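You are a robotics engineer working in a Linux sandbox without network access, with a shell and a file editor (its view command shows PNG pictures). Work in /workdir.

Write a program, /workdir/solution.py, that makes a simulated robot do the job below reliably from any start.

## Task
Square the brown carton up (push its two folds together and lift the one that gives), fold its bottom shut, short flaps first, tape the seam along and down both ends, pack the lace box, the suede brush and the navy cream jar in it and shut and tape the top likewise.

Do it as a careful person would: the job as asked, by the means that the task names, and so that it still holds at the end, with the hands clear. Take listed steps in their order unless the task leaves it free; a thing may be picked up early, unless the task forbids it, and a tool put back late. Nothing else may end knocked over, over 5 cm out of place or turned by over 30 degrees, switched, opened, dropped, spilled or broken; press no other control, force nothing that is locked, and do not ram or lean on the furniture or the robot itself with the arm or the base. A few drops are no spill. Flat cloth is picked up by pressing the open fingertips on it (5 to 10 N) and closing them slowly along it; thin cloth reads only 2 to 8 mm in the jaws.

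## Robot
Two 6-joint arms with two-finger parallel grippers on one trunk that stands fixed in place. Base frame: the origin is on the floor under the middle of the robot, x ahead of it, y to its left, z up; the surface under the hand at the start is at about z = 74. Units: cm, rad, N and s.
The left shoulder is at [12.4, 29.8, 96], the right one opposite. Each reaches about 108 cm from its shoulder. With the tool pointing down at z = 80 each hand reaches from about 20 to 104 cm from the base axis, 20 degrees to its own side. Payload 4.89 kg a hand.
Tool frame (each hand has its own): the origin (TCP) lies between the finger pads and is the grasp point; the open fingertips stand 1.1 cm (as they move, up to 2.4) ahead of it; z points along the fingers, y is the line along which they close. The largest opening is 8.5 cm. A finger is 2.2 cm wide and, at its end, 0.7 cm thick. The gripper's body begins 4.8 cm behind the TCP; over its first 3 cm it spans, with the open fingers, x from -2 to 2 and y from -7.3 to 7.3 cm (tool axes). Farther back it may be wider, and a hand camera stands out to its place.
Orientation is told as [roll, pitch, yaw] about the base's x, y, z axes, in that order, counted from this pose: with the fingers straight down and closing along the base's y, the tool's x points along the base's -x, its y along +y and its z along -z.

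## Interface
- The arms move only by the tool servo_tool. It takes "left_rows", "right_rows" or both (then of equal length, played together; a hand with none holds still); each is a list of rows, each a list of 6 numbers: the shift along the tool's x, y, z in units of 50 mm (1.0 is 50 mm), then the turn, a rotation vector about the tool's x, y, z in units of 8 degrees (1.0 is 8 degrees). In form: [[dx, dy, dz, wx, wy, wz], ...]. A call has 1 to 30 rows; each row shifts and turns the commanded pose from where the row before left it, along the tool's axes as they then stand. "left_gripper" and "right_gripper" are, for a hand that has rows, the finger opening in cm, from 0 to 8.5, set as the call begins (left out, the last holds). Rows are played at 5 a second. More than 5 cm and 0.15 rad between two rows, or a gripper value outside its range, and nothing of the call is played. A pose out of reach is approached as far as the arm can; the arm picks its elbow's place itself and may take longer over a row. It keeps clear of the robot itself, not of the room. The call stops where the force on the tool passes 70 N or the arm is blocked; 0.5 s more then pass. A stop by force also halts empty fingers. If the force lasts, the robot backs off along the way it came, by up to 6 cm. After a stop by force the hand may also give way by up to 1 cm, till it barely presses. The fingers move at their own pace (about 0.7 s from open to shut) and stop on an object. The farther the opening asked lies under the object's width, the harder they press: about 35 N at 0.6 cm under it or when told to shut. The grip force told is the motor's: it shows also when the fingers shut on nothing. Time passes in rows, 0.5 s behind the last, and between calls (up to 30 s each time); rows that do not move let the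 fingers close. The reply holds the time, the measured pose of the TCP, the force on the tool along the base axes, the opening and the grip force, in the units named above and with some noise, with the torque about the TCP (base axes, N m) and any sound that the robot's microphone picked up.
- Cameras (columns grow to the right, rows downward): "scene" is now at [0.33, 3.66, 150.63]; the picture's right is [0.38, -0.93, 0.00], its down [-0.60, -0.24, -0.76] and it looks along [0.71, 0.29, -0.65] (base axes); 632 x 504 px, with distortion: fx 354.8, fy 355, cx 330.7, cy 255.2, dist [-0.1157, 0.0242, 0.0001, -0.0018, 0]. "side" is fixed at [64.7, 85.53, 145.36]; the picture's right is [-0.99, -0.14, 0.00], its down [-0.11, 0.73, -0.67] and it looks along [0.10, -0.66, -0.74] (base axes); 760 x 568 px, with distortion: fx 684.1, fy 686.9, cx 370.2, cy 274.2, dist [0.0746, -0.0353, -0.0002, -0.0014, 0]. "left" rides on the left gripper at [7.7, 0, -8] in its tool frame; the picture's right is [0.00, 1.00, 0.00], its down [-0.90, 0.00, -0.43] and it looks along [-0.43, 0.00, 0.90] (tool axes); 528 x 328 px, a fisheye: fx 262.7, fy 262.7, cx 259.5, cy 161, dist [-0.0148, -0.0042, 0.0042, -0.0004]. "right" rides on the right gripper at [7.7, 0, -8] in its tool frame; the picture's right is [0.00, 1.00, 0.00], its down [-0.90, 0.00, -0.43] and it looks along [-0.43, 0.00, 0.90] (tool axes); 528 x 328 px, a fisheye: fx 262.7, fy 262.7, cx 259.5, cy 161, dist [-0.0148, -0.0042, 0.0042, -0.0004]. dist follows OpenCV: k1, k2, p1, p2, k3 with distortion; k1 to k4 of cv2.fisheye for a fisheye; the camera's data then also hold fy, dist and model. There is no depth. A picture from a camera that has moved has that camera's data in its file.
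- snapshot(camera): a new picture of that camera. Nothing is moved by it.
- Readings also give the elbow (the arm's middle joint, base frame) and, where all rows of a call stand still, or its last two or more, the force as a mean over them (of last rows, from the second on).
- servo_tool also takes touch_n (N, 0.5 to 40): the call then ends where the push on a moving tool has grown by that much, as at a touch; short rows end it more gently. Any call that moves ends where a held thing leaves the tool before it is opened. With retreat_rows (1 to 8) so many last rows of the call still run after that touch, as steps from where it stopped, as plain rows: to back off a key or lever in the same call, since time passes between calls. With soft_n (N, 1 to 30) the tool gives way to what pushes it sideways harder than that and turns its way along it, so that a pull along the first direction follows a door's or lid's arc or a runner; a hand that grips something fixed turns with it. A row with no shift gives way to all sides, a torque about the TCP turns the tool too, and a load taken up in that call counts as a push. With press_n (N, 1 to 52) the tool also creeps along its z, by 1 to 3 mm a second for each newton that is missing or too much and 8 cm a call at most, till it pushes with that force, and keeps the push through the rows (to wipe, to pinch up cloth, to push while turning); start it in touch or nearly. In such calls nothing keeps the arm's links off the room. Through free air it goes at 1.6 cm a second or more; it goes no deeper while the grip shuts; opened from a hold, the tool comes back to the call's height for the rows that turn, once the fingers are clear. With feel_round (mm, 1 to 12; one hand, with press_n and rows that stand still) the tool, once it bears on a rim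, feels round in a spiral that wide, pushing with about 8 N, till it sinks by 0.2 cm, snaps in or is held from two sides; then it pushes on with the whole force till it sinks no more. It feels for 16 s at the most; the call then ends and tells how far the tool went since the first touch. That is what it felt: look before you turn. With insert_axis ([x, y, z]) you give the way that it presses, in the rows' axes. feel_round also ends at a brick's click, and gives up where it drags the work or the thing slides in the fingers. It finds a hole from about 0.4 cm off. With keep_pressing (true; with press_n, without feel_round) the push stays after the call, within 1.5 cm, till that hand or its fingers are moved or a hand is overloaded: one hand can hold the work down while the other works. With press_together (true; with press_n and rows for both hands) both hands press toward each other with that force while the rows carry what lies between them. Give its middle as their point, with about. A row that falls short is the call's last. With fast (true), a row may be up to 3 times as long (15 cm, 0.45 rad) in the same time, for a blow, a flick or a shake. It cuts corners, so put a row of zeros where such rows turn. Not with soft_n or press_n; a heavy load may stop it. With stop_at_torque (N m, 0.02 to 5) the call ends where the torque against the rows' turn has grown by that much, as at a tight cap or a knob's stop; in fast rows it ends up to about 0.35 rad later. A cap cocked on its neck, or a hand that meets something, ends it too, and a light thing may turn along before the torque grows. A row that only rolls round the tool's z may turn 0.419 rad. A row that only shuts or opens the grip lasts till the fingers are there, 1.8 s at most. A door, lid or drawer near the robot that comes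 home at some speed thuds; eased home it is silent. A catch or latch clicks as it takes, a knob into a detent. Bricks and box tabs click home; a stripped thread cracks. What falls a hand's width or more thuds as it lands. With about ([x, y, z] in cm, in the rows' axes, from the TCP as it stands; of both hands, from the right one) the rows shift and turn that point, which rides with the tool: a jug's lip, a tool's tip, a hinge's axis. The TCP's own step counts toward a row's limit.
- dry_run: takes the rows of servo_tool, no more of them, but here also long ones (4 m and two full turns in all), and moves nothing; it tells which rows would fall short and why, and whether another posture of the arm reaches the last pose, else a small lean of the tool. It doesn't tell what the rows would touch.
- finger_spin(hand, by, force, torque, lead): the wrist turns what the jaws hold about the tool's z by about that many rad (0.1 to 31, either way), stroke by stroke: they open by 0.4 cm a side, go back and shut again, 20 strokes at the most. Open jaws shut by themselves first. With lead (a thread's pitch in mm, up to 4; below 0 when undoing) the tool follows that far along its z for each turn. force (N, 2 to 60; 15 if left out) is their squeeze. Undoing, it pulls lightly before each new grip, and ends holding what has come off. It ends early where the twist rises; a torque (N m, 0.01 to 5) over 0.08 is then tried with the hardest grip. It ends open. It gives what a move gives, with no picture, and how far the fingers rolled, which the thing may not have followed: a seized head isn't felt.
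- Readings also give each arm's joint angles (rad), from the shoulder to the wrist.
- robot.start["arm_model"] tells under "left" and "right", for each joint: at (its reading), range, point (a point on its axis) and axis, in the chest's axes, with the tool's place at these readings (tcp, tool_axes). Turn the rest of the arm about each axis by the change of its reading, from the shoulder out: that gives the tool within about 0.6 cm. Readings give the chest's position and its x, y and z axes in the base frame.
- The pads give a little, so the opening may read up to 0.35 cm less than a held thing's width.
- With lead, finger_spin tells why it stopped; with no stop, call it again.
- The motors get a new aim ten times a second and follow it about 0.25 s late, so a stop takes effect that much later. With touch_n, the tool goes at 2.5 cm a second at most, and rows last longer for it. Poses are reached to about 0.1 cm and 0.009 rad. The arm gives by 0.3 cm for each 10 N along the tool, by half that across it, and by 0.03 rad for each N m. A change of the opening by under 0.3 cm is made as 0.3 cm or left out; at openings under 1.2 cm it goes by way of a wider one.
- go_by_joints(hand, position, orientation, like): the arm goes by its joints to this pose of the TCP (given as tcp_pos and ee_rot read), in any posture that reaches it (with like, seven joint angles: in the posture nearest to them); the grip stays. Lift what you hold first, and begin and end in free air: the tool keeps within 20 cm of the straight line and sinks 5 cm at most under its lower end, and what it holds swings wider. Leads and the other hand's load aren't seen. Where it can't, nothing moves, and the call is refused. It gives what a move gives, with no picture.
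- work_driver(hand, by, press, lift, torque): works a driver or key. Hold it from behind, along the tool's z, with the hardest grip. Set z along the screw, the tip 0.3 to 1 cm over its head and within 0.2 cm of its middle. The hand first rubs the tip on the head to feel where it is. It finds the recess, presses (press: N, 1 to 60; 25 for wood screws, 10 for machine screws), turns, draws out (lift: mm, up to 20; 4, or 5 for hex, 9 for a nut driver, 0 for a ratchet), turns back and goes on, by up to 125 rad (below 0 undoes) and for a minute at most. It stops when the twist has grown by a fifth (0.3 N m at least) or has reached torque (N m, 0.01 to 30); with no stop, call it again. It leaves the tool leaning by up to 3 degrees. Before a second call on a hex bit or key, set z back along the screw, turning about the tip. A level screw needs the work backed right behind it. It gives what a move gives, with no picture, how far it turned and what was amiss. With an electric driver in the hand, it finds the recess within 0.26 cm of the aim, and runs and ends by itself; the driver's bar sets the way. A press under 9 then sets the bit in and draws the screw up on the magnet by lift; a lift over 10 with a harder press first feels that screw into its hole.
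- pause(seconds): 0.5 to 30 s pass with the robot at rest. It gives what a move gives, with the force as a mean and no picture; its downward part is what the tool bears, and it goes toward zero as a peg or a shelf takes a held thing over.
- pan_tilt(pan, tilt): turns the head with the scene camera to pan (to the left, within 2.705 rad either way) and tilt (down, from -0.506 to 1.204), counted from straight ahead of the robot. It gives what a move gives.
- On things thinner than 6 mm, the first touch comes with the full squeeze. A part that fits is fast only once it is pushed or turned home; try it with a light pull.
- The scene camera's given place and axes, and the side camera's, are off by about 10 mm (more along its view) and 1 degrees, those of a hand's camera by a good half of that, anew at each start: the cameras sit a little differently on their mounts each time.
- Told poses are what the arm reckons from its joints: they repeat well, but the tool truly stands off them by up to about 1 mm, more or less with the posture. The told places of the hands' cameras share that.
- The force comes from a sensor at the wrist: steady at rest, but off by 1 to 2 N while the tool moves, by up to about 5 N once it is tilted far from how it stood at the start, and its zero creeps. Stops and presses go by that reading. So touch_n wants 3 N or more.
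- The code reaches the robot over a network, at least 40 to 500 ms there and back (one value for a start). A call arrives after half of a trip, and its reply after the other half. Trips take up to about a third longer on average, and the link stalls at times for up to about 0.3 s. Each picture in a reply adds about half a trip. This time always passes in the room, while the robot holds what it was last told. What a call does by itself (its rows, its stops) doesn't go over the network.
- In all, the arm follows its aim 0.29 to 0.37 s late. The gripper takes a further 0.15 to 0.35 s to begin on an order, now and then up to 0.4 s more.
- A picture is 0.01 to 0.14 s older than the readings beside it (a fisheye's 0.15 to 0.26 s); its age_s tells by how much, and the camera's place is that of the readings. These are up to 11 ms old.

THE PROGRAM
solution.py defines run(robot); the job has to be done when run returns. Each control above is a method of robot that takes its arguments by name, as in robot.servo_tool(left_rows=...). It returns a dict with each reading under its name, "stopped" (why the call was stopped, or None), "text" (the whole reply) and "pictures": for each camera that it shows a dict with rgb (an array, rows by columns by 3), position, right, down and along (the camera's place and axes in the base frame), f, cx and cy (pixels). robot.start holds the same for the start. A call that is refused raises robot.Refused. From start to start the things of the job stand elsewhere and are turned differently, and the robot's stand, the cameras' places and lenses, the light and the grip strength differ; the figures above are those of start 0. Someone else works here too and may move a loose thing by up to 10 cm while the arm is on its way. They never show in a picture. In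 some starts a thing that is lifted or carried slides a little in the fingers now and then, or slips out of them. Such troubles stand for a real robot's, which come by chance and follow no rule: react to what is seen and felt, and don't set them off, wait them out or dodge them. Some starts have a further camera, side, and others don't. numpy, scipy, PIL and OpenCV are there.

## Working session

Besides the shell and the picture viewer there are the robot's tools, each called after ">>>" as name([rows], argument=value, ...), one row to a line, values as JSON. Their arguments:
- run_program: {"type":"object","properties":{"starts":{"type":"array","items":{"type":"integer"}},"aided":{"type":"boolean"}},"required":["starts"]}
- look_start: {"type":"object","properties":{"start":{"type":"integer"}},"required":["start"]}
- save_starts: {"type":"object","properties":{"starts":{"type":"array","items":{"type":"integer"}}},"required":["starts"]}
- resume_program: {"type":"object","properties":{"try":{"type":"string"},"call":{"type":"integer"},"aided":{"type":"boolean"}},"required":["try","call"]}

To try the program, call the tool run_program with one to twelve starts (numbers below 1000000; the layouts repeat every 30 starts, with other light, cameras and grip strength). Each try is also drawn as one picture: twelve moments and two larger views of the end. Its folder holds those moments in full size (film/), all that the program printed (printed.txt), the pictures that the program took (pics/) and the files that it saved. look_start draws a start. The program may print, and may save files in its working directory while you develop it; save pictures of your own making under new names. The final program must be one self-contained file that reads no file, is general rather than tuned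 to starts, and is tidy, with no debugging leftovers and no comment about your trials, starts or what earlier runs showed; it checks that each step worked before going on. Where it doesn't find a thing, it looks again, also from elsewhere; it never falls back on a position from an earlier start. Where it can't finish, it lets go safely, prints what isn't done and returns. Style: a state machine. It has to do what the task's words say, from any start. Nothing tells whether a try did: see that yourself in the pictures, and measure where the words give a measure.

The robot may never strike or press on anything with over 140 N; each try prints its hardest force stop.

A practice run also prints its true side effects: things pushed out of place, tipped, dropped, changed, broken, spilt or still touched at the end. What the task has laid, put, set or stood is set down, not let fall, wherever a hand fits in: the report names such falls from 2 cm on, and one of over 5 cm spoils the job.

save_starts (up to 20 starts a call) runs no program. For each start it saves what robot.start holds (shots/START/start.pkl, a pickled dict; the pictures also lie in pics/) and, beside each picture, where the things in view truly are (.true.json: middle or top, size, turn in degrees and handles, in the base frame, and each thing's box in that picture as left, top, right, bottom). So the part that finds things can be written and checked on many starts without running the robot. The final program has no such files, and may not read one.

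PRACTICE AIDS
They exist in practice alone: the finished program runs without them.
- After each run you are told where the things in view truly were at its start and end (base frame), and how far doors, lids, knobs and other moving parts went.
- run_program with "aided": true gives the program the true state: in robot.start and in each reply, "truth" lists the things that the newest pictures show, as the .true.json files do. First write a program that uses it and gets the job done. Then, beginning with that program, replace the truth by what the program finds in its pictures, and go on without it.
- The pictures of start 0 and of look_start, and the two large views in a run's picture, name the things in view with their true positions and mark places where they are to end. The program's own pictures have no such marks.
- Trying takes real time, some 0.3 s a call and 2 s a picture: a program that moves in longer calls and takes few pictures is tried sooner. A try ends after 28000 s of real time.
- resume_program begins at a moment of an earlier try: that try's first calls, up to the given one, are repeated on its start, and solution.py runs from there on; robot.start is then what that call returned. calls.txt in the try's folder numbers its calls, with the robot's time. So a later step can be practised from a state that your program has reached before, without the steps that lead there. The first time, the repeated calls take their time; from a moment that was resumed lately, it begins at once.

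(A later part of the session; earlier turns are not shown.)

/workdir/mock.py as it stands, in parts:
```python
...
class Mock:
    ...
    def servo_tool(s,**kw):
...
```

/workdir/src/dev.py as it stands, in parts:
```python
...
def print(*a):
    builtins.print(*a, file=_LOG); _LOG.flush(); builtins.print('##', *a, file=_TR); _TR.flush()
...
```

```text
truly, at the start (base frame, cm): brown carton middle [71.0, 41.3, 74.2], turned -88.0 degrees; lace box middle [93.3, 17.9, 75.3], turned -83.0 degrees; brown carton inside top [66.6, 41.1, 82.8], turned -88.0 degrees; suede brush middle [80.5, 6.8, 76.0], turned 52.0 degrees; navy cream jar middle [64.4, 8.8, 76.1], turned -64.0 degrees; brown carton left bottom flap middle [61.9, 44.5, 74.9], turned to 0.0 degrees (shut 90.0, open 0.0); brown carton front bottom flap middle [61.7, 40.9, 74.2], turned to 0.0 degrees (shut 90.0, open 0.0); brown carton left wall middle [70.9, 44.8, 74.9], turned to 2.0 degrees (shut 90.0, open 0.0); brown carton right bottom flap middle [62.8, 20.5, 74.5], turned to -0.0 degrees (shut 90.0, open 0.0); brown carton back bottom flap middle [62.3, 24.0, 75.2], turned to 0.0 degrees (shut 90.0, open 0.0); brown carton left top flap middle [79.9, 45.1, 74.9], turned to 0.0 degrees (shut 90.0, open 0.0); brown carton back wall middle [71.6, 24.3, 75.2], turned to 178.0 degrees (shut 90.0, open 0.0); brown carton front top flap middle [80.4, 41.6, 74.2], turned to 0.0 degrees (shut 90.0, open 0.0); polishing cloth middle [81.1, -15.9, 76.1], its own corners [[75.2, -8.9, 74.2], [73.0, -18.5, 74.2], [88.2, -16.1, 74.2], [86.5, -4.6, 74.3]], 30% lying open
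truly, at the end (base frame, cm): brown carton middle [77.5, 32.4, 79.2], turned -89.0 degrees; lace box middle [71.2, 36.2, 76.0], turned 0.0 degrees; brown carton inside top [68.8, 32.3, 74.8], turned -89.0 degrees; suede brush middle [71.1, 30.3, 76.5], turned 1.0 degrees; brown carton left top flap middle [68.6, 40.3, 83.3], turned to 98.5 degrees (shut 90.0, open 0.0); brown carton back top flap middle [64.4, 32.5, 84.3], turned to 90.6 degrees (shut 90.0, open 0.0); brown carton left wall middle [68.6, 44.6, 79.2], turned to 90.7 degrees (shut 90.0, open 0.0); brown carton back wall middle [60.1, 32.4, 79.2], turned to 89.3 degrees (shut 90.0, open 0.0); brown cream jar middle [67.4, -43.6, 76.9], turned 0.0 degrees; brown carton front top flap middle [73.1, 32.4, 84.3], turned to 90.5 degrees (shut 90.0, open 0.0); brown carton left bottom flap middle [68.6, 40.3, 74.5], turned to 89.7 degrees (shut 90.0, open 0.0); brown carton back bottom flap middle [64.4, 32.5, 74.2], turned to 90.0 degrees (shut 90.0, open 0.0); brown carton right top flap middle [68.9, 24.5, 83.4], turned to 96.6 degrees (shut 90.0, open 0.0); black cream jar middle [75.2, -43.6, 76.9], turned 0.0 degrees; shine brush middle [71.2, -51.3, 76.8], turned 0.0 degrees
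truly, parts that move: brown carton left bottom flap turns from 90 (shut) to 0 (open) degrees: 0 at the start, 0 to 167.1 on the way, 89.7 at the end; brown carton front bottom flap turns from 90 (shut) to 0 (open) degrees: 0 at the start, -1.5 to 90.6 on the way, 90 at the end; brown carton left wall turns from 90 (shut) to 0 (open) degrees: 2 at the start, 2 to 135 on the way, 90.7 at the end; brown carton right bottom flap turns from 90 (shut) to 0 (open) degrees: -0 at the start, -0 to 163.9 on the way, 89.7 at the end; brown carton back bottom flap turns from 90 (shut) to 0 (open) degrees: 0 at the start, -1.5 to 90.6 on the way, 90 at the end; brown carton left top flap turns from 90 (shut) to 0 (open) degrees: 0 at the start, 0 to 169.3 on the way, 98.5 at the end; brown carton back wall turns from 90 (shut) to 0 (open) degrees: 178 at the start, 45 to 178 on the way, 89.3 at the end; brown carton front top flap turns from 90 (shut) to 0 (open) degrees: 0 at the start, -1.7 to 90.6 on the way, 90.5 at the end
All done.

start 195: the program ran to its end; ended at 989 s after 372 calls; force stops 0; side effects: none; picture: runs/073_start195/film.png
truly, at the start (base frame, cm): lace box middle [93.4, 8.6, 75.3], turned 84.0 degrees; brown carton inside top [74.2, 33.6, 82.8], turned -99.0 degrees; suede brush middle [77.5, -2.1, 76.1], turned 83.0 degrees; navy cream jar middle [68.4, 1.2, 76.1], turned 136.0 degrees; brown carton left bottom flap middle [70.3, 37.8, 74.9], turned to 0.0 degrees (shut 90.0, open 0.0); brown carton front bottom flap middle [69.3, 34.4, 74.2], turned to 0.0 degrees (shut 90.0, open 0.0); brown carton right bottom flap middle [66.5, 14.1, 74.5], turned to -0.0 degrees (shut 90.0, open 0.0); brown carton left wall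 middle [79.1, 36.4, 74.9], turned to 2.0 degrees (shut 90.0, open 0.0); brown carton back bottom flap middle [66.6, 17.6, 75.2], turned to 0.0 degrees (shut 90.0, open 0.0); polishing cloth middle [86.1, -20.9, 76.1], its own corners [[80.2, -13.9, 74.2], [78.0, -23.5, 74.2], [93.2, -21.1, 74.2], [91.5, -9.6, 74.3]], 30% lying open; brown carton right wall middle [75.4, 12.7, 74.5], turned to 2.0 degrees (shut 90.0, open 0.0); brown carton back wall middle [75.9, 16.2, 75.2], turned to 178.0 degrees (shut 90.0, open 0.0); brown carton left top flap middle [88.0, 35.0, 74.9], turned to 0.0 degrees (shut 90.0, open 0.0); brown carton right top flap middle [84.2, 11.3, 74.5], turned to -0.0 degrees (shut 90.0, open 0.0); red tape gun middle [87.4, 57.9, 76.9], turned 8.0 degrees
truly, at the end (base frame, cm): brown carton middle [82.8, 27.4, 79.2], turned -88.0 degrees; lace box middle [76.4, 31.1, 76.0], turned -178.0 degrees; brown carton inside top [74.1, 27.1, 74.8], turned -88.0 degrees; suede brush middle [76.4, 25.3, 76.5], turned -178.0 degrees; navy cream jar middle [68.9, 28.9, 76.6], turned -116.0 degrees; brown carton left top flap middle [73.7, 35.2, 83.3], turned to 97.9 degrees (shut 90.0, open 0.0); brown carton left wall middle [73.6, 39.5, 79.2], turned to 91.6 degrees (shut 90.0, open 0.0); brown carton back top flap middle [69.7, 27.4, 84.3], turned to 90.5 degrees (shut 90.0, open 0.0); brown carton back wall middle [65.4, 27.3, 79.2], turned to 88.4 degrees (shut 90.0, open 0.0); brown cream jar middle [72.4, -48.6, 76.9], turned 0.0 degrees
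truly, parts that move: brown carton left bottom flap turns from 90 (shut) to 0 (open) degrees: 0 at the start, 0 to 167.3 on the way, 89.7 at the end; brown carton front bottom flap turns from 90 (shut) to 0 (open) degrees: 0 at the start, 0 to 90.5 on the way, 90 at the end; brown carton right bottom flap turns from 90 (shut) to 0 (open) degrees: -0 at the start, -0 to 163.6 on the way, 89.7 at the end; brown carton left wall turns from 90 (shut) to 0 (open) degrees: 2 at the start, 2 to 135 on the way, 91.6 at the end; brown carton back bottom flap turns from 90 (shut) to 0 (open) degrees: 0 at the start, 0 to 90.5 on the way, 90 at the end; brown carton right wall turns from 90 (shut) to 0 (open) degrees: 2 at the start, 2 to 135 on the way, 91.6 at the end; brown carton back wall turns from 90 (shut) to 0 (open) degrees: 178 at the start, 45 to 178 on the way, 88.4 at the end; brown carton left top flap turns from 90 (shut) to 0 (open) degrees: 0 at the start, 0 to 167.3 on the way, 97.9 at the end
All done.

start 196: the program ran to its end; ended at 917 s after 345 calls; force stops 0; side effects: none; picture: runs/073_start196/film.png
truly, at the start (base frame, cm): brown carton middle [72.7, 33.6, 74.2], turned -85.0 degrees; lace box middle [95.6, 11.2, 75.3], turned -142.0 degrees; brown carton inside top [68.3, 33.2, 82.8], turned -85.0 degrees; suede brush middle [80.8, 0.0, 76.0], turned 142.0 degrees; navy cream jar middle [67.1, 0.3, 76.1], turned -147.0 degrees; brown carton back bottom flap middle [64.9, 15.8, 75.2], turned to 0.0 degrees (shut 90.0, open 0.0); brown carton back wall middle [74.2, 16.7, 75.2], turned to 178.0 degrees (shut 90.0, open 0.0); brown carton left bottom flap middle [63.5, 36.3, 74.9], turned to 0.0 degrees (shut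 90.0, open 0.0); brown carton left wall middle [72.4, 37.1, 74.9], turned to 2.0 degrees (shut 90.0, open 0.0); brown carton front bottom flap middle [63.4, 32.8, 74.2], turned to 0.0 degrees (shut 90.0, open 0.0); brown carton left top flap middle [81.4, 37.9, 74.9], turned to 0.0 degrees (shut 90.0, open 0.0); brown carton back top flap middle [83.6, 17.5, 75.2], turned to 0.0 degrees (shut 90.0, open 0.0); brown carton front top flap middle [82.1, 34.4, 74.2], turned to 0.0 degrees (shut 90.0, open 0.0); polishing cloth middle [86.1, -20.8, 76.1], its own corners [[80.2, -13.8, 74.2], [78.0, -23.5, 74.2], [93.2, -21.0, 74.2], [91.5, -9.5, 74.3]], 30% lying open; red tape gun middle [89.2, 61.2, 76.9], turned -1.0 degrees
truly, at the end (base frame, cm): brown carton middle [82.6, 27.8, 79.2], turned -88.0 degrees; lace box middle [76.3, 31.5, 76.0], turned -178.0 degrees; brown carton inside top [74.0, 27.4, 74.8], turned -88.0 degrees; suede brush middle [76.4, 25.6, 76.5], turned -178.0 degrees; navy cream jar middle [68.8, 29.1, 76.6], turned -117.0 degrees; brown carton left top flap middle [73.5, 35.6, 83.3], turned to 98.1 degrees (shut 90.0, open 0.0); brown carton back top flap middle [69.6, 27.8, 84.3], turned to 90.5 degrees (shut 90.0, open 0.0); brown carton left wall middle [73.4, 39.9, 79.2], turned to 91.7 degrees (shut 90.0, open 0.0); brown carton back wall middle [65.3, 27.6, 79.2], turned to 88.3 degrees (shut 90.0, open 0.0); brown cream jar middle [72.4, -48.6, 76.9], turned 0.0 degrees; brown carton left bottom flap middle [73.5, 35.5, 74.5], turned to 89.7 degrees (shut 90.0, open 0.0)
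truly, parts that move: brown carton back bottom flap turns from 90 (shut) to 0 (open) degrees: 0 at the start, -1.3 to 90.5 on the way, 90 at the end; brown carton back wall turns from 90 (shut) to 0 (open) degrees: 178 at the start, 45 to 178 on the way, 88.3 at the end; brown carton left bottom flap turns from 90 (shut) to 0 (open) degrees: 0 at the start, 0 to 167.4 on the way, 89.7 at the end; brown carton left wall turns from 90 (shut) to 0 (open) degrees: 2 at the start, 2 to 135 on the way, 91.7 at the end; brown carton front bottom flap turns from 90 (shut) to 0 (open) degrees: 0 at the start, -1.5 to 90.5 on the way, 90 at the end; brown carton left top flap turns from 90 (shut) to 0 (open) degrees: 0 at the start, 0 to 167.6 on the way, 98.1 at the end; brown carton back top flap turns from 90 (shut) to 0 (open) degrees: 0 at the start, -0.1 to 90.5 on the way, 90.5 at the end; brown carton front top flap turns from 90 (shut) to 0 (open) degrees: 0 at the start, -1.8 to 90.5 on the way, 90.3 at the end
All done.

start 197: the program ran to its end; ended at 1046 s after 353 calls; force stops 0; side effects: none; picture: runs/073_start197/film.png
truly, at the start (base frame, cm): lace box middle [98.8, 7.7, 75.3], turned -13.0 degrees; brown carton inside top [73.0, 37.3, 82.8], turned -80.0 degrees; suede brush middle [82.0, 3.2, 76.0], turned -171.0 degrees; navy cream jar middle [64.8, 7.9, 76.1], turned -115.0 degrees; brown carton left bottom flap middle [67.9, 40.0, 74.9], turned to 0.0 degrees (shut 90.0, open 0.0); brown carton front bottom flap middle [68.2, 36.5, 74.2], turned to 0.0 degrees (shut 90.0, open 0.0); brown carton left wall middle [76.8, 41.6, 74.9], turned to 2.0 degrees (shut 90.0, open 0.0); brown carton right bottom flap middle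 [72.1, 16.4, 74.5], turned to -0.0 degrees (shut 90.0, open 0.0); brown carton back bottom flap middle [71.1, 19.8, 75.2], turned to 0.0 degrees (shut 90.0, open 0.0); red tape gun middle [83.4, 63.0, 76.9], turned 8.0 degrees; brown carton left top flap middle [85.7, 43.1, 74.9], turned to 0.0 degrees (shut 90.0, open 0.0); polishing cloth middle [81.1, -15.9, 76.1], its own corners [[75.2, -8.9, 74.2], [73.0, -18.5, 74.2], [88.2, -16.1, 74.2], [86.5, -4.6, 74.3]], 30% lying open; brown carton right wall middle [80.9, 17.9, 74.5], turned to 2.0 degrees (shut 90.0, open 0.0); brown carton front top flap middle [86.7, 39.7, 74.2], turned to 0.0 degrees (shut 90.0, open 0.0); brown carton back wall middle [80.3, 21.4, 75.2], turned to 178.0 degrees (shut 90.0, open 0.0)
truly, at the end (base frame, cm): brown carton middle [77.7, 32.6, 79.2], turned -87.0 degrees; lace box middle [71.2, 36.3, 76.0], turned 3.0 degrees; brown carton inside top [69.0, 32.2, 74.8], turned -87.0 degrees; suede brush middle [71.6, 30.4, 76.5], turned -178.0 degrees; navy cream jar middle [64.1, 33.6, 76.6], turned -84.0 degrees; brown carton left top flap middle [68.5, 40.3, 83.2], turned to 99.7 degrees (shut 90.0, open 0.0); brown carton back top flap middle [64.6, 32.4, 84.3], turned to 90.6 degrees (shut 90.0, open 0.0); brown carton left wall middle [68.4, 44.6, 79.2], turned to 91.3 degrees (shut 90.0, open 0.0); brown carton back wall middle [60.3, 32.2, 79.2], turned to 88.7 degrees (shut 90.0, open 0.0); brown cream jar middle [67.4, -43.6, 76.9], turned 0.0 degrees; brown carton front top flap middle [73.4, 32.4, 84.3], turned to 90.4 degrees (shut 90.0, open 0.0); brown carton left bottom flap middle [68.5, 40.2, 74.5], turned to 89.7 degrees (shut 90.0, open 0.0); brown carton back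 bottom flap middle [64.6, 32.4, 74.2], turned to 90.0 degrees (shut 90.0, open 0.0); brown carton right top flap middle [69.5, 24.5, 83.4], turned to 96.7 degrees (shut 90.0, open 0.0); black cream jar middle [75.2, -43.6, 76.9], turned 0.0 degrees; shine brush middle [71.2, -51.3, 76.8], turned 0.0 degrees
truly, parts that move: brown carton left bottom flap turns from 90 (shut) to 0 (open) degrees: 0 at the start, 0 to 167.8 on the way, 89.7 at the end; brown carton front bottom flap turns from 90 (shut) to 0 (open) degrees: 0 at the start, -1.5 to 90.5 on the way, 90 at the end; brown carton left wall turns from 90 (shut) to 0 (open) degrees: 2 at the start, 2 to 135 on the way, 91.3 at the end; brown carton right bottom flap turns from 90 (shut) to 0 (open) degrees: -0 at the start, -0 to 163.2 on the way, 89.7 at the end; brown carton back bottom flap turns from 90 (shut) to 0 (open) degrees: 0 at the start, -1.5 to 90.6 on the way, 90 at the end; brown carton left top flap turns from 90 (shut) to 0 (open) degrees: 0 at the start, 0 to 169.7 on the way, 99.7 at the end; brown carton right wall turns from 90 (shut) to 0 (open) degrees: 2 at the start, 2 to 135 on the way, 91.3 at the end; brown carton front top flap turns from 90 (shut) to 0 (open) degrees: 0 at the start, -1.6 to 90.5 on the way, 90.4 at the end
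All done.

start 198: the program ran to its end; ended at 942 s after 378 calls; force stops 0; side effects: none; picture: runs/073_start198/film.png
truly, at the start (base frame, cm): brown carton middle [82.3, 36.0, 74.2], turned -90.0 degrees; lace box middle [95.7, -2.3, 75.4], turned -25.0 degrees; brown carton inside top [77.9, 36.0, 82.8], turned -90.0 degrees; suede brush middle [79.3, -0.2, 76.0], turned -20.0 degrees; navy cream jar middle [66.6, 0.9, 76.1], turned -15.0 degrees; brown carton left bottom flap middle [73.3, 39.5, 74.9], turned to 0.0 degrees (shut 90.0, open 0.0); brown carton front bottom flap middle [72.9, 36.0, 74.2], turned to 0.0 degrees (shut 90.0, open 0.0); brown carton left wall middle [82.3, 39.5, 74.9], turned to 2.0 degrees (shut 90.0, open 0.0); brown carton back bottom flap middle [72.9, 19.0, 75.2], turned to 0.0 degrees (shut 90.0, open 0.0)
truly, at the end (base frame, cm): brown carton middle [82.5, 27.9, 79.2], turned -88.0 degrees; lace box middle [76.1, 31.1, 76.0], turned -180.0 degrees; brown carton inside top [73.8, 27.6, 74.8], turned -88.0 degrees; suede brush middle [76.2, 25.6, 76.5], turned 1.0 degrees; navy cream jar middle [68.6, 29.3, 76.6], turned 117.0 degrees; brown carton left top flap middle [73.4, 35.8, 83.3], turned to 97.7 degrees (shut 90.0, open 0.0); brown carton back top flap middle [69.4, 28.0, 84.3], turned to 90.4 degrees (shut 90.0, open 0.0); brown carton left wall middle [73.4, 40.1, 79.2], turned to 91.7 degrees (shut 90.0, open 0.0); brown carton back wall middle [65.1, 27.9, 79.2], turned to 88.3 degrees (shut 90.0, open 0.0); brown cream jar middle [72.4, -48.6, 76.9], turned 0.0 degrees; brown carton left bottom flap middle [73.4, 35.8, 74.5], turned to 89.7 degrees (shut 90.0, open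 0.0)
truly, parts that move: brown carton left bottom flap turns from 90 (shut) to 0 (open) degrees: 0 at the start, 0 to 164.7 on the way, 89.7 at the end; brown carton front bottom flap turns from 90 (shut) to 0 (open) degrees: 0 at the start, -1.2 to 90.4 on the way, 90 at the end; brown carton left wall turns from 90 (shut) to 0 (open) degrees: 2 at the start, 2 to 135 on the way, 91.7 at the end; brown carton back bottom flap turns from 90 (shut) to 0 (open) degrees: 0 at the start, -0.7 to 90.4 on the way, 90 at the end; brown carton back wall turns from 90 (shut) to 0 (open) degrees: 178 at the start, 45 to 178 on the way, 88.3 at the end; brown carton back top flap turns from 90 (shut) to 0 (open) degrees: 0 at the start, 0 to 90.5 on the way, 90.4 at the end; brown carton front top flap turns from 90 (shut) to 0 (open) degrees: 0 at the start, -2.1 to 90.5 on the way, 90.2 at the end; brown carton left top flap turns from 90 (shut) to 0 (open) degrees: 0 at the start, 0 to 167.5 on the way, 97.7 at the end
All done.

start 199: the program ran to its end; ended at 972 s after 360 calls; force stops 0; side effects: none; picture: runs/073_start199/film.png
truly, at the start (base frame, cm): brown carton middle [82.3, 36.0, 74.2], turned -90.0 degrees; lace box middle [96.0, -1.4, 75.4], turned 110.0 degrees; brown carton inside top [77.9, 36.0, 82.8], turned -90.0 degrees; suede brush middle [85.0, -0.1, 76.0], turned 164.0 degrees; navy cream jar middle [70.4, 1.9, 76.1], turned -117.0 degrees; brown carton left bottom flap middle [73.3, 39.5, 74.9], turned to 0.0 degrees (shut 90.0, open 0.0); polishing cloth middle [86.1, -20.9, 76.1], its own corners [[80.2, -13.9, 74.2], [78.0, -23.5, 74.2], [93.2, -21.1, 74.2], [91.5, -9.6, 74.3]], 30% lying open; brown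 carton front bottom flap middle [72.9, 36.0, 74.2], turned to 0.0 degrees (shut 90.0, open 0.0); brown carton right bottom flap middle [73.3, 15.5, 74.5], turned to -0.0 degrees (shut 90.0, open 0.0); brown carton left wall middle [82.3, 39.5, 74.9], turned to 2.0 degrees (shut 90.0, open 0.0); brown carton back bottom flap middle [72.9, 19.0, 75.2], turned to 0.0 degrees (shut 90.0, open 0.0); red tape gun middle [87.2, 57.4, 76.9], turned 10.0 degrees
truly, at the end (base frame, cm): brown carton middle [82.7, 28.0, 79.2], turned -88.0 degrees; lace box middle [76.2, 31.7, 76.0], turned -178.0 degrees; brown carton inside top [74.1, 27.7, 74.8], turned -88.0 degrees; suede brush middle [76.4, 25.8, 76.5], turned -178.0 degrees; navy cream jar middle [69.4, 29.1, 76.6], turned 28.0 degrees; brown carton left top flap middle [73.6, 35.8, 83.3], turned to 98.7 degrees (shut 90.0, open 0.0); brown carton back top flap middle [69.7, 28.0, 84.3], turned to 90.5 degrees (shut 90.0, open 0.0); brown carton left wall middle [73.5, 40.1, 79.2], turned to 91.7 degrees (shut 90.0, open 0.0); brown carton back wall middle [65.4, 27.8, 79.2], turned to 88.3 degrees (shut 90.0, open 0.0); brown cream jar middle [72.4, -48.6, 76.9], turned 0.0 degrees; brown carton left bottom flap middle [73.6, 35.8, 74.5], turned to 89.7 degrees (shut 90.0, open 0.0)
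truly, parts that move: brown carton left bottom flap turns from 90 (shut) to 0 (open) degrees: 0 at the start, 0 to 167.4 on the way, 89.7 at the end; brown carton front bottom flap turns from 90 (shut) to 0 (open) degrees: 0 at the start, -1.5 to 90.4 on the way, 90 at the end; brown carton right bottom flap turns from 90 (shut) to 0 (open) degrees: -0 at the start, -0 to 163.4 on the way, 89.7 at the end; brown carton left wall turns from 90 (shut) to 0 (open) degrees: 2 at the start, 2 to 135 on the way, 91.7 at the end; brown carton back bottom flap turns from 90 (shut) to 0 (open) degrees: 0 at the start, -1.5 to 90.5 on the way, 90 at the end; brown carton back wall turns from 90 (shut) to 0 (open) degrees: 178 at the start, 45 to 178 on the way, 88.3 at the end; brown carton back top flap turns from 90 (shut) to 0 (open) degrees: 0 at the start, -0.2 to 90.5 on the way, 90.5 at the end; brown carton front top flap turns from 90 (shut) to 0 (open) degrees: 0 at the start, -1.6 to 90.5 on the way, 90.3 at the end
All done.

start 200: the program ran to its end; ended at 963 s after 385 calls; force stops 0; side effects: none; picture: runs/073_start200/film.png
truly, at the start (base frame, cm): brown carton middle [89.7, 39.2, 74.2], turned -116.0 degrees; lace box middle [96.7, -1.6, 75.4], turned 122.0 degrees; brown carton inside top [85.7, 41.2, 82.8], turned -116.0 degrees; suede brush middle [87.9, -1.5, 76.1], turned -98.0 degrees; navy cream jar middle [78.2, 7.7, 76.1], turned -66.0 degrees; brown carton back bottom flap middle [73.8, 28.1, 75.2], turned to 0.0 degrees (shut 90.0, open 0.0); brown carton right bottom flap middle [72.6, 24.8, 74.5], turned to -0.0 degrees (shut 90.0, open 0.0); brown carton front bottom flap middle [81.2, 43.4, 74.2],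 turned to 0.0 degrees (shut 90.0, open 0.0); brown carton left bottom flap middle [83.1, 46.3, 74.9], turned to 0.0 degrees (shut 90.0, open 0.0)
truly, at the end (base frame, cm): brown carton middle [82.9, 28.0, 79.2], turned -88.0 degrees; lace box middle [76.2, 31.3, 76.0], turned -179.0 degrees; brown carton inside top [74.2, 27.8, 74.8], turned -88.0 degrees; suede brush middle [76.6, 25.7, 76.5], turned 1.0 degrees; navy cream jar middle [68.8, 29.3, 76.6], turned 82.0 degrees; brown carton left top flap middle [73.9, 35.8, 83.3], turned to 97.6 degrees (shut 90.0, open 0.0); brown carton back top flap middle [69.8, 27.9, 84.3], turned to 90.6 degrees (shut 90.0, open 0.0); brown carton left wall middle [73.8, 40.1, 79.2], turned to 90.7 degrees (shut 90.0, open 0.0); brown carton back wall middle [65.5, 27.8, 79.2], turned to 89.3 degrees (shut 90.0, open 0.0); brown cream jar middle [72.4, -48.6, 76.9], turned 0.0 degrees
truly, parts that move: brown carton back bottom flap turns from 90 (shut) to 0 (open) degrees: 0 at the start, -1.5 to 90.6 on the way, 90 at the end; brown carton right bottom flap turns from 90 (shut) to 0 (open) degrees: -0 at the start, -0 to 165.1 on the way, 89.7 at the end; brown carton front bottom flap turns from 90 (shut) to 0 (open) degrees: 0 at the start, -1.5 to 90.6 on the way, 90 at the end; brown carton left bottom flap turns from 90 (shut) to 0 (open) degrees: 0 at the start, 0 to 165.2 on the way, 89.7 at the end; brown carton right wall turns from 90 (shut) to 0 (open) degrees: 2 at the start, 2 to 91.5 on the way, 90.7 at the end; brown carton back wall turns from 90 (shut) to 0 (open) degrees: 178 at the start, 45 to 178 on the way, 89.3 at the end; brown carton back top flap turns from 90 (shut) to 0 (open) degrees: 0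 at the start, -0.2 to 90.6 on the way, 90.6 at the end; brown carton left wall turns from 90 (shut) to 0 (open) degrees: 2 at the start, 2 to 135 on the way, 90.7 at the end
All done.

start 201: the program ran to its end; ended at 869 s after 353 calls; force stops 0; side effects: none; picture: runs/073_start201/film.png
truly, at the start (base frame, cm): lace box middle [95.9, 3.1, 75.4], turned -50.0 degrees; brown carton inside top [72.9, 41.0, 82.8], turned -90.0 degrees; suede brush middle [78.1, 2.8, 76.1], turned -172.0 degrees; navy cream jar middle [68.2, 6.4, 76.1], turned -90.0 degrees; brown carton left bottom flap middle [68.3, 44.5, 74.9], turned to 0.0 degrees (shut 90.0, open 0.0); brown carton front bottom flap middle [67.9, 41.0, 74.2], turned to 0.0 degrees (shut 90.0, open 0.0); brown carton left wall middle [77.3, 44.5, 74.9], turned to 2.0 degrees (shut 90.0, open 0.0); polishing cloth middle [81.1, -15.9, 76.1], its own corners [[75.2, -8.9, 74.2], [73.0, -18.5, 74.2], [88.2, -16.1, 74.2], [86.5, -4.6, 74.3]], 30% lying open; brown carton back bottom flap middle [67.9, 24.0, 75.2], turned to 0.0 degrees (shut 90.0, open 0.0); red tape gun middle [82.2, 62.4, 76.9], turned 10.0 degrees; brown carton right bottom flap middle [68.3, 20.5, 74.5], turned to -0.0 degrees (shut 90.0, open 0.0); brown carton left top flap middle [86.3, 44.5, 74.9], turned to 0.0 degrees (shut 90.0, open 0.0)
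truly, at the end (base frame, cm): brown carton middle [78.2, 31.9, 79.2], turned -89.0 degrees; lace box middle [71.8, 35.7, 76.0], turned 1.0 degrees; brown carton inside top [69.6, 31.6, 74.8], turned -89.0 degrees; suede brush middle [71.9, 29.8, 76.5], turned -179.0 degrees; navy cream jar middle [64.3, 33.4, 76.6], turned -26.0 degrees; brown carton left top flap middle [69.2, 39.8, 83.3], turned to 97.9 degrees (shut 90.0, open 0.0); brown carton back top flap middle [65.2, 32.1, 84.3], turned to 90.5 degrees (shut 90.0, open 0.0); brown carton left wall middle [69.3, 44.1, 79.2], turned to 91.7 degrees (shut 90.0, open 0.0); brown carton back wall middle [60.9, 31.9, 79.2], turned to 88.3 degrees (shut 90.0, open 0.0); brown cream jar middle [67.4, -43.6, 76.9], turned 0.0 degrees; brown carton front top flap middle [73.9, 31.8, 84.3], turned to 90.4 degrees (shut 90.0, open 0.0); brown carton left bottom flap middle [69.2, 39.8, 74.5], turned to 89.7 degrees (shut 90.0, open 0.0); brown carton back bottom flap middle [65.2, 32.1, 74.2], turned to 90.0 degrees (shut 90.0, open 0.0); black cream jar middle [75.2, -43.6, 76.9], turned 0.0 degrees; shine brush middle [71.2, -51.3, 76.8], turned 0.0 degrees; brown carton right top flap middle [69.9, 24.0, 83.4], turned to 96.5 degrees (shut 90.0, open 0.0)
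truly, parts that move: brown carton left bottom flap turns from 90 (shut) to 0 (open) degrees: 0 at the start, 0 to 167.2 on the way, 89.7 at the end; brown carton front bottom flap turns from 90 (shut) to 0 (open) degrees: 0 at the start, -1.1 to 90.4 on the way, 90 at the end; brown carton left wall turns from 90 (shut) to 0 (open) degrees: 2 at the start, 2 to 135 on the way, 91.7 at the end; brown carton back bottom flap turns from 90 (shut) to 0 (open) degrees: 0 at the start, -0.8 to 90.5 on the way, 90 at the end; brown carton right bottom flap turns from 90 (shut) to 0 (open) degrees: -0 at the start, -0 to 164.4 on the way, 89.7 at the end; brown carton left top flap turns from 90 (shut) to 0 (open) degrees: 0 at the start, 0 to 167.1 on the way, 97.9 at the end; brown carton right wall turns from 90 (shut) to 0 (open) degrees: 2 at the start, 2 to 135 on the way, 91.7 at the end; brown carton back wall turns from 90 (shut) to 0 (open) degrees: 178 at the start, 45 to 178 on the way, 88.3 at the end
All done.

start 202: the program ran to its end; ended at 1050 s after 390 calls; force stops 0; side effects: none; picture: runs/073_start202/film.png
truly, at the start (base frame, cm): brown carton middle [85.9, 34.9, 74.2], turned -104.0 degrees; lace box middle [78.3, 1.4, 75.3], turned 5.0 degrees; brown carton inside top [81.6, 36.0, 82.8], turned -104.0 degrees; suede brush middle [100.9, 5.3, 76.0], turned 84.0 degrees; navy cream jar middle [69.1, 3.4, 76.1], turned -155.0 degrees; brown carton back bottom flap middle [72.5, 20.8, 75.2], turned to 0.0 degrees (shut 90.0, open 0.0); brown carton front bottom flap middle [76.8, 37.3, 74.2], turned to 0.0 degrees (shut 90.0, open 0.0); brown carton left bottom flap middle [78.0, 40.6, 74.9], turned to 0.0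 degrees (shut 90.0, open 0.0); brown carton right bottom flap middle [72.0, 17.3, 74.5], turned to -0.0 degrees (shut 90.0, open 0.0); polishing cloth middle [86.1, -20.9, 76.1], its own corners [[80.2, -13.9, 74.2], [78.0, -23.5, 74.2], [93.2, -21.1, 74.2], [91.5, -9.6, 74.3]], 30% lying open
truly, at the end (base frame, cm): brown carton middle [82.7, 27.7, 79.2], turned -88.0 degrees; lace box middle [76.2, 31.5, 76.0], turned 2.0 degrees; brown carton inside top [74.0, 27.4, 74.8], turned -88.0 degrees; suede brush middle [76.2, 25.5, 76.5], turned 2.0 degrees; navy cream jar middle [68.3, 29.2, 76.6], turned -40.0 degrees; brown carton left top flap middle [73.6, 35.6, 83.3], turned to 98.3 degrees (shut 90.0, open 0.0); brown carton back top flap middle [69.6, 27.8, 84.3], turned to 90.5 degrees (shut 90.0, open 0.0); brown carton left wall middle [73.5, 39.9, 79.2], turned to 91.7 degrees (shut 90.0, open 0.0); brown carton back wall middle [65.3, 27.6, 79.2], turned to 88.3 degrees (shut 90.0, open 0.0); brown cream jar middle [72.4, -48.6, 76.9], turned 0.0 degrees; brown carton left bottom flap middle [73.6, 35.5, 74.5], turned to 89.7 degrees (shut 90.0, open 0.0)
truly, parts that move: brown carton back bottom flap turns from 90 (shut) to 0 (open) degrees: 0 at the start, -0.7 to 90.5 on the way, 90 at the end; brown carton front bottom flap turns from 90 (shut) to 0 (open) degrees: 0 at the start, -0.8 to 90.4 on the way, 90 at the end; brown carton left bottom flap turns from 90 (shut) to 0 (open) degrees: 0 at the start, 0 to 166.8 on the way, 89.7 at the end; brown carton right bottom flap turns from 90 (shut) to 0 (open) degrees: -0 at the start, -0 to 163.9 on the way, 89.7 at the end; brown carton right wall turns from 90 (shut) to 0 (open) degrees: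 2 at the start, 2 to 92.1 on the way, 91.7 at the end; brown carton back wall turns from 90 (shut) to 0 (open) degrees: 178 at the start, 45 to 178 on the way, 88.3 at the end; brown carton back top flap turns from 90 (shut) to 0 (open) degrees: 0 at the start, 0 to 90.5 on the way, 90.5 at the end; brown carton left wall turns from 90 (shut) to 0 (open) degrees: 2 at the start, 2 to 135 on the way, 91.7 at the end
pack: the lace box is no longer where it was
All done.
```

View /workdir/runs/073_start193/film.png

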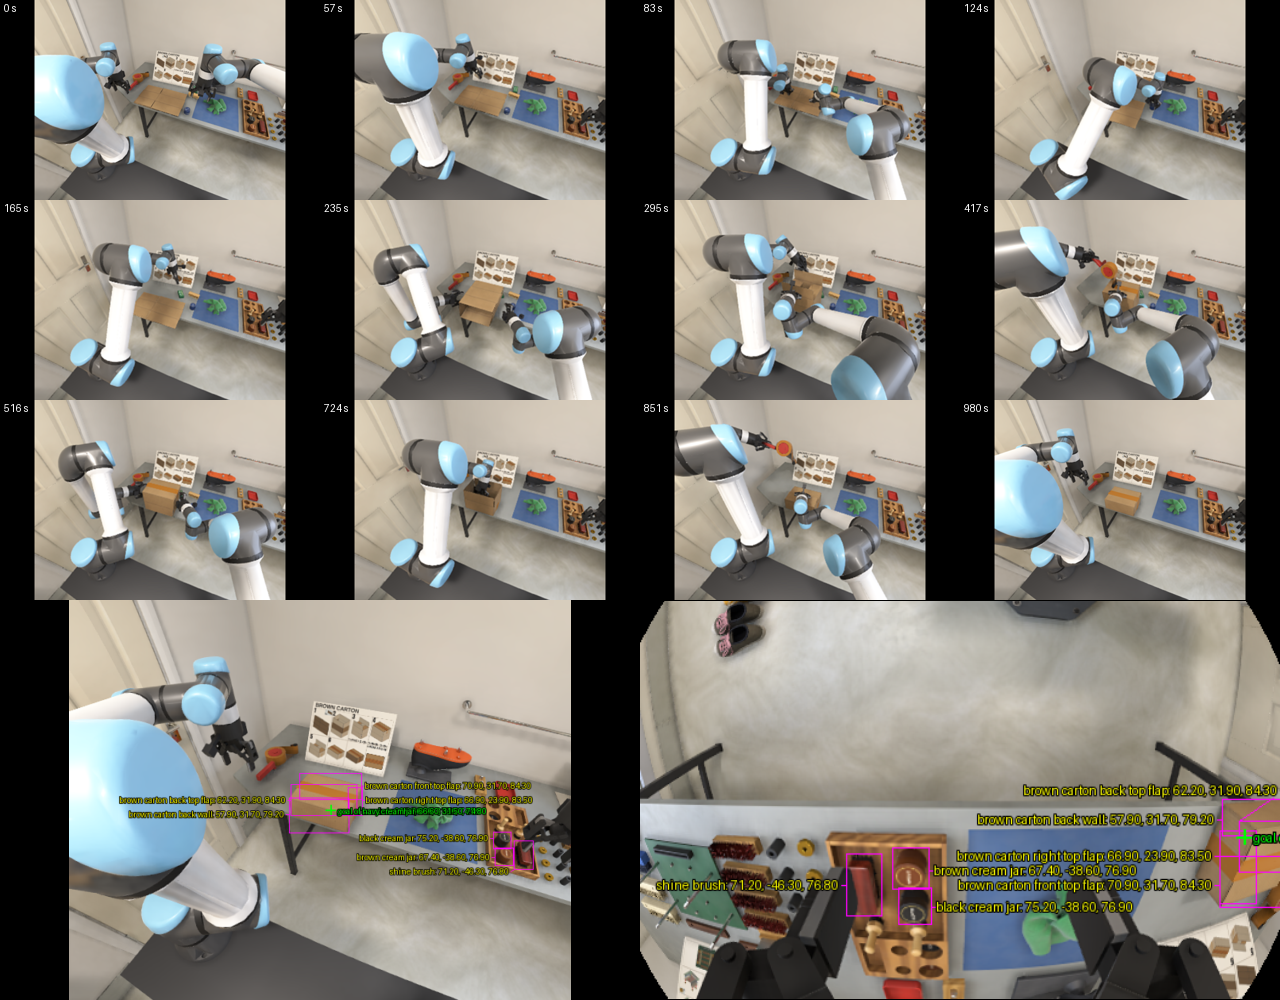

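```bash
cd /workdir && ls runs/073_start193 runs/073_start193/pics | head -80; sed -n 215,300p runs/073_start193/calls.txt | tr '\n' ';'
```

```text
runs/073_start193:
calls.txt
film
film.png
pics
printed.txt
solution.py

runs/073_start193/pics:
000_left.json
000_left.png
000_right.json
000_right.png
000_scene.json
000_scene.png
000_side.json
000_side.png
003_right.json
003_right.png
006_right.json
006_right.png
010_right.json
010_right.png
014_left.json
014_left.png
017_left.json
017_left.png
019_left.json
019_left.png
023_left.json
023_left.png
026_left.json
026_left.png
050_left.json
050_left.png
053_left.json
053_left.png
056_left.json
056_left.png
067_left.json
067_left.png
070_left.json
070_left.png
073_left.json
073_left.png
084_left.json
084_left.png
086_left.json
086_left.png
107_left.json
107_left.png
110_left.json
110_left.png
121_left.json
121_left.png
132_left.json
132_left.png
151_left.json
151_left.png
154_left.json
154_left.png
156_left.json
156_left.png
160_left.json
160_left.png
165_left.json
165_left.png
170_left.json
170_left.png
211_left.json
211_left.png
218_left.json
218_left.png
221_left.json
221_left.png
223_left.json
223_left.png
226_right.json
226_right.png
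230_left.json
```

```bash
cd /workdir && ls runs/073_start193/pics/*left.png | tail -22 | xargs -n1 basename | tr '\n' ' '; python3 - <<'EOF'
import cv2,numpy as np,glob
fs=sorted(glob.glob('runs/073_start193/pics/*_left.png'))
fs=[f for f in fs if 262<=int(f.split('/')[-1][:3])<=310][:9]
ims=[cv2.putText(cv2.imread(f),f.split('/')[-1][:3],(5,20),0,0.7,(0,255,255),2) for f in fs]
while len(ims)%3: ims.append(ims[0]*0)
cv2.imwrite('tmp/v.png',np.vstack([np.hstack(ims[i:i+3]) for i in range(0,len(ims),3)]))
EOF
```

```text
270_left.png 272_left.png 274_left.png 286_left.png 288_left.png 290_left.png 301_left.png 303_left.png 305_left.png 318_left.png 320_left.png 331_left.png 348_left.png 350_left.png 352_left.png 356_left.png 361_left.png 366_left.png 399_left.png 406_left.png 409_left.png 411_left.png 
```

View /workdir/tmp/v.png

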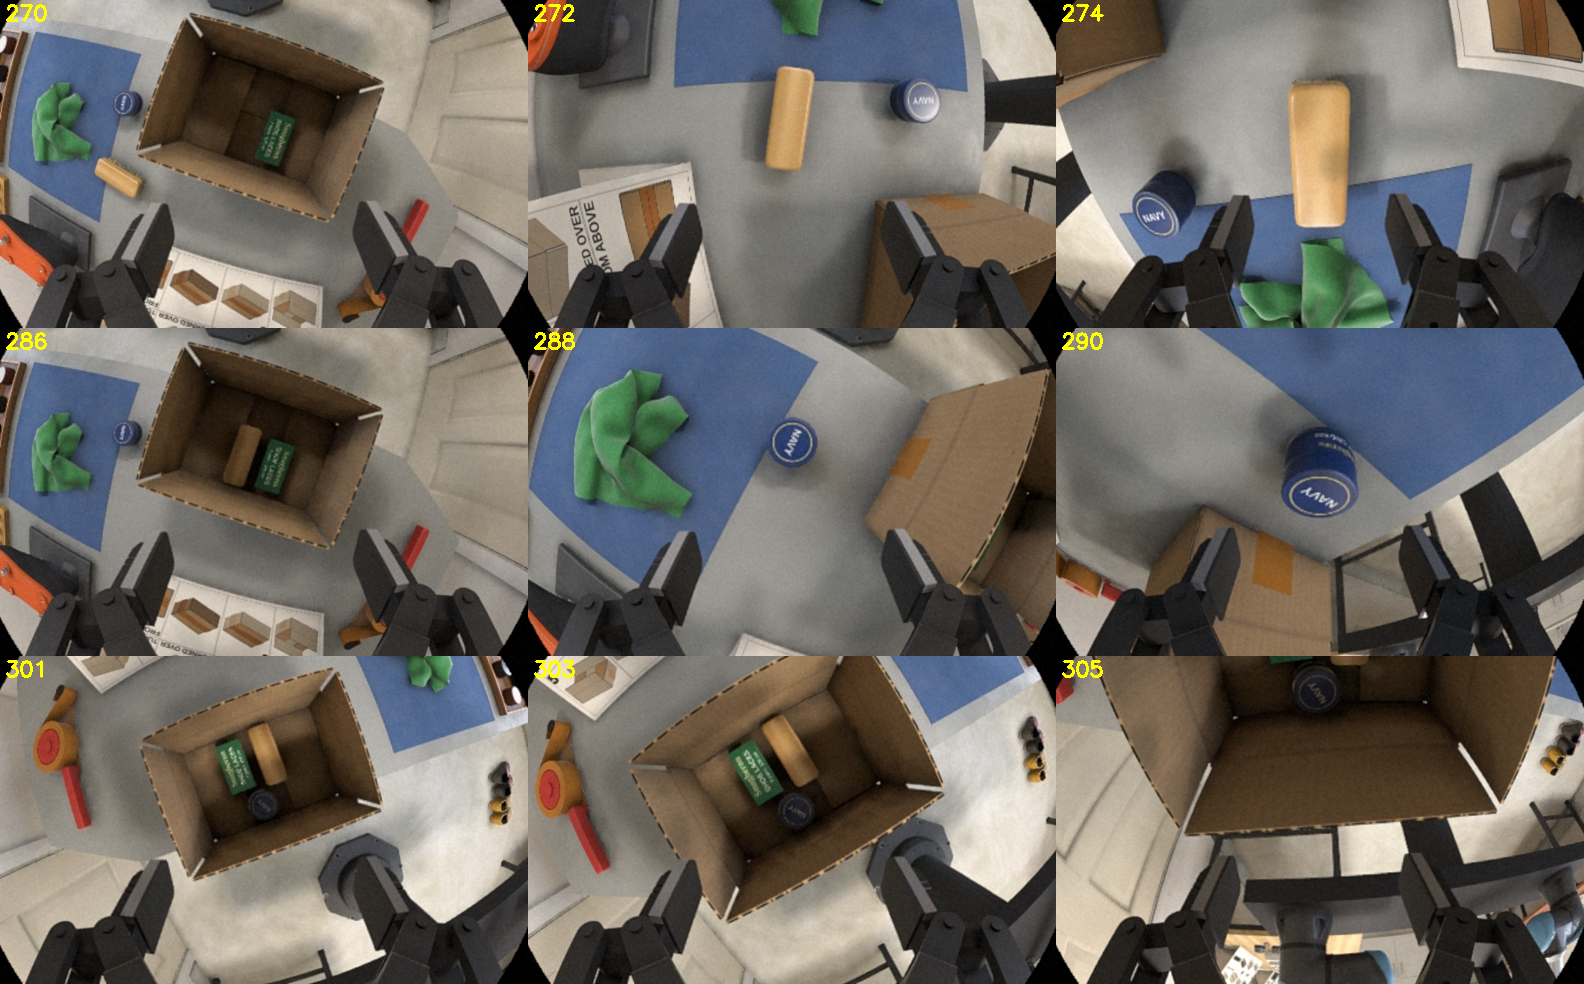

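```bash
cd /workdir && cp solution.py old/clean_073.py && cat > solution.py <<'EOF'
import numpy as np, cv2
from scipy.spatial.transform import Rotation
DOWN=np.diag([-1.,1,-1])
def run(robot):
    r=robot.start
    def tell(r,tag):
        tr=r.get('truth') or []
        if isinstance(tr,dict): tr=tr.get('things',tr)
        print(tag,r['clock'],r['left_tcp_pos'],r['left_contact_force'],r['left_opening'],r['left_grasp_force'],r['stopped'],[(t.get('centre'),t.get('tilt')) for t in tr if 'navy' in t['name']])
    tell(r,'start')
    R=Rotation.from_euler('xyz',r['left_ee_rot']).as_matrix()@DOWN
    row=list(R.T@np.array([0,0,-0.5])/5)+[0,0,0]
    for k in range(9):
        r=robot.servo_tool(left_rows=[row]*(5 if k<8 else 2),touch_n=5); tell(r,k)
        s=robot.snapshot(camera='left'); tr=s.get('truth') or []
        if isinstance(tr,dict): tr=tr.get('things',tr)
        print('   ',[(t.get('centre'),t.get('tilt')) for t in tr if 'navy' in t['name']])
        if r['stopped']: print(r['text']); break
EOF
```

```text
(no output)
```

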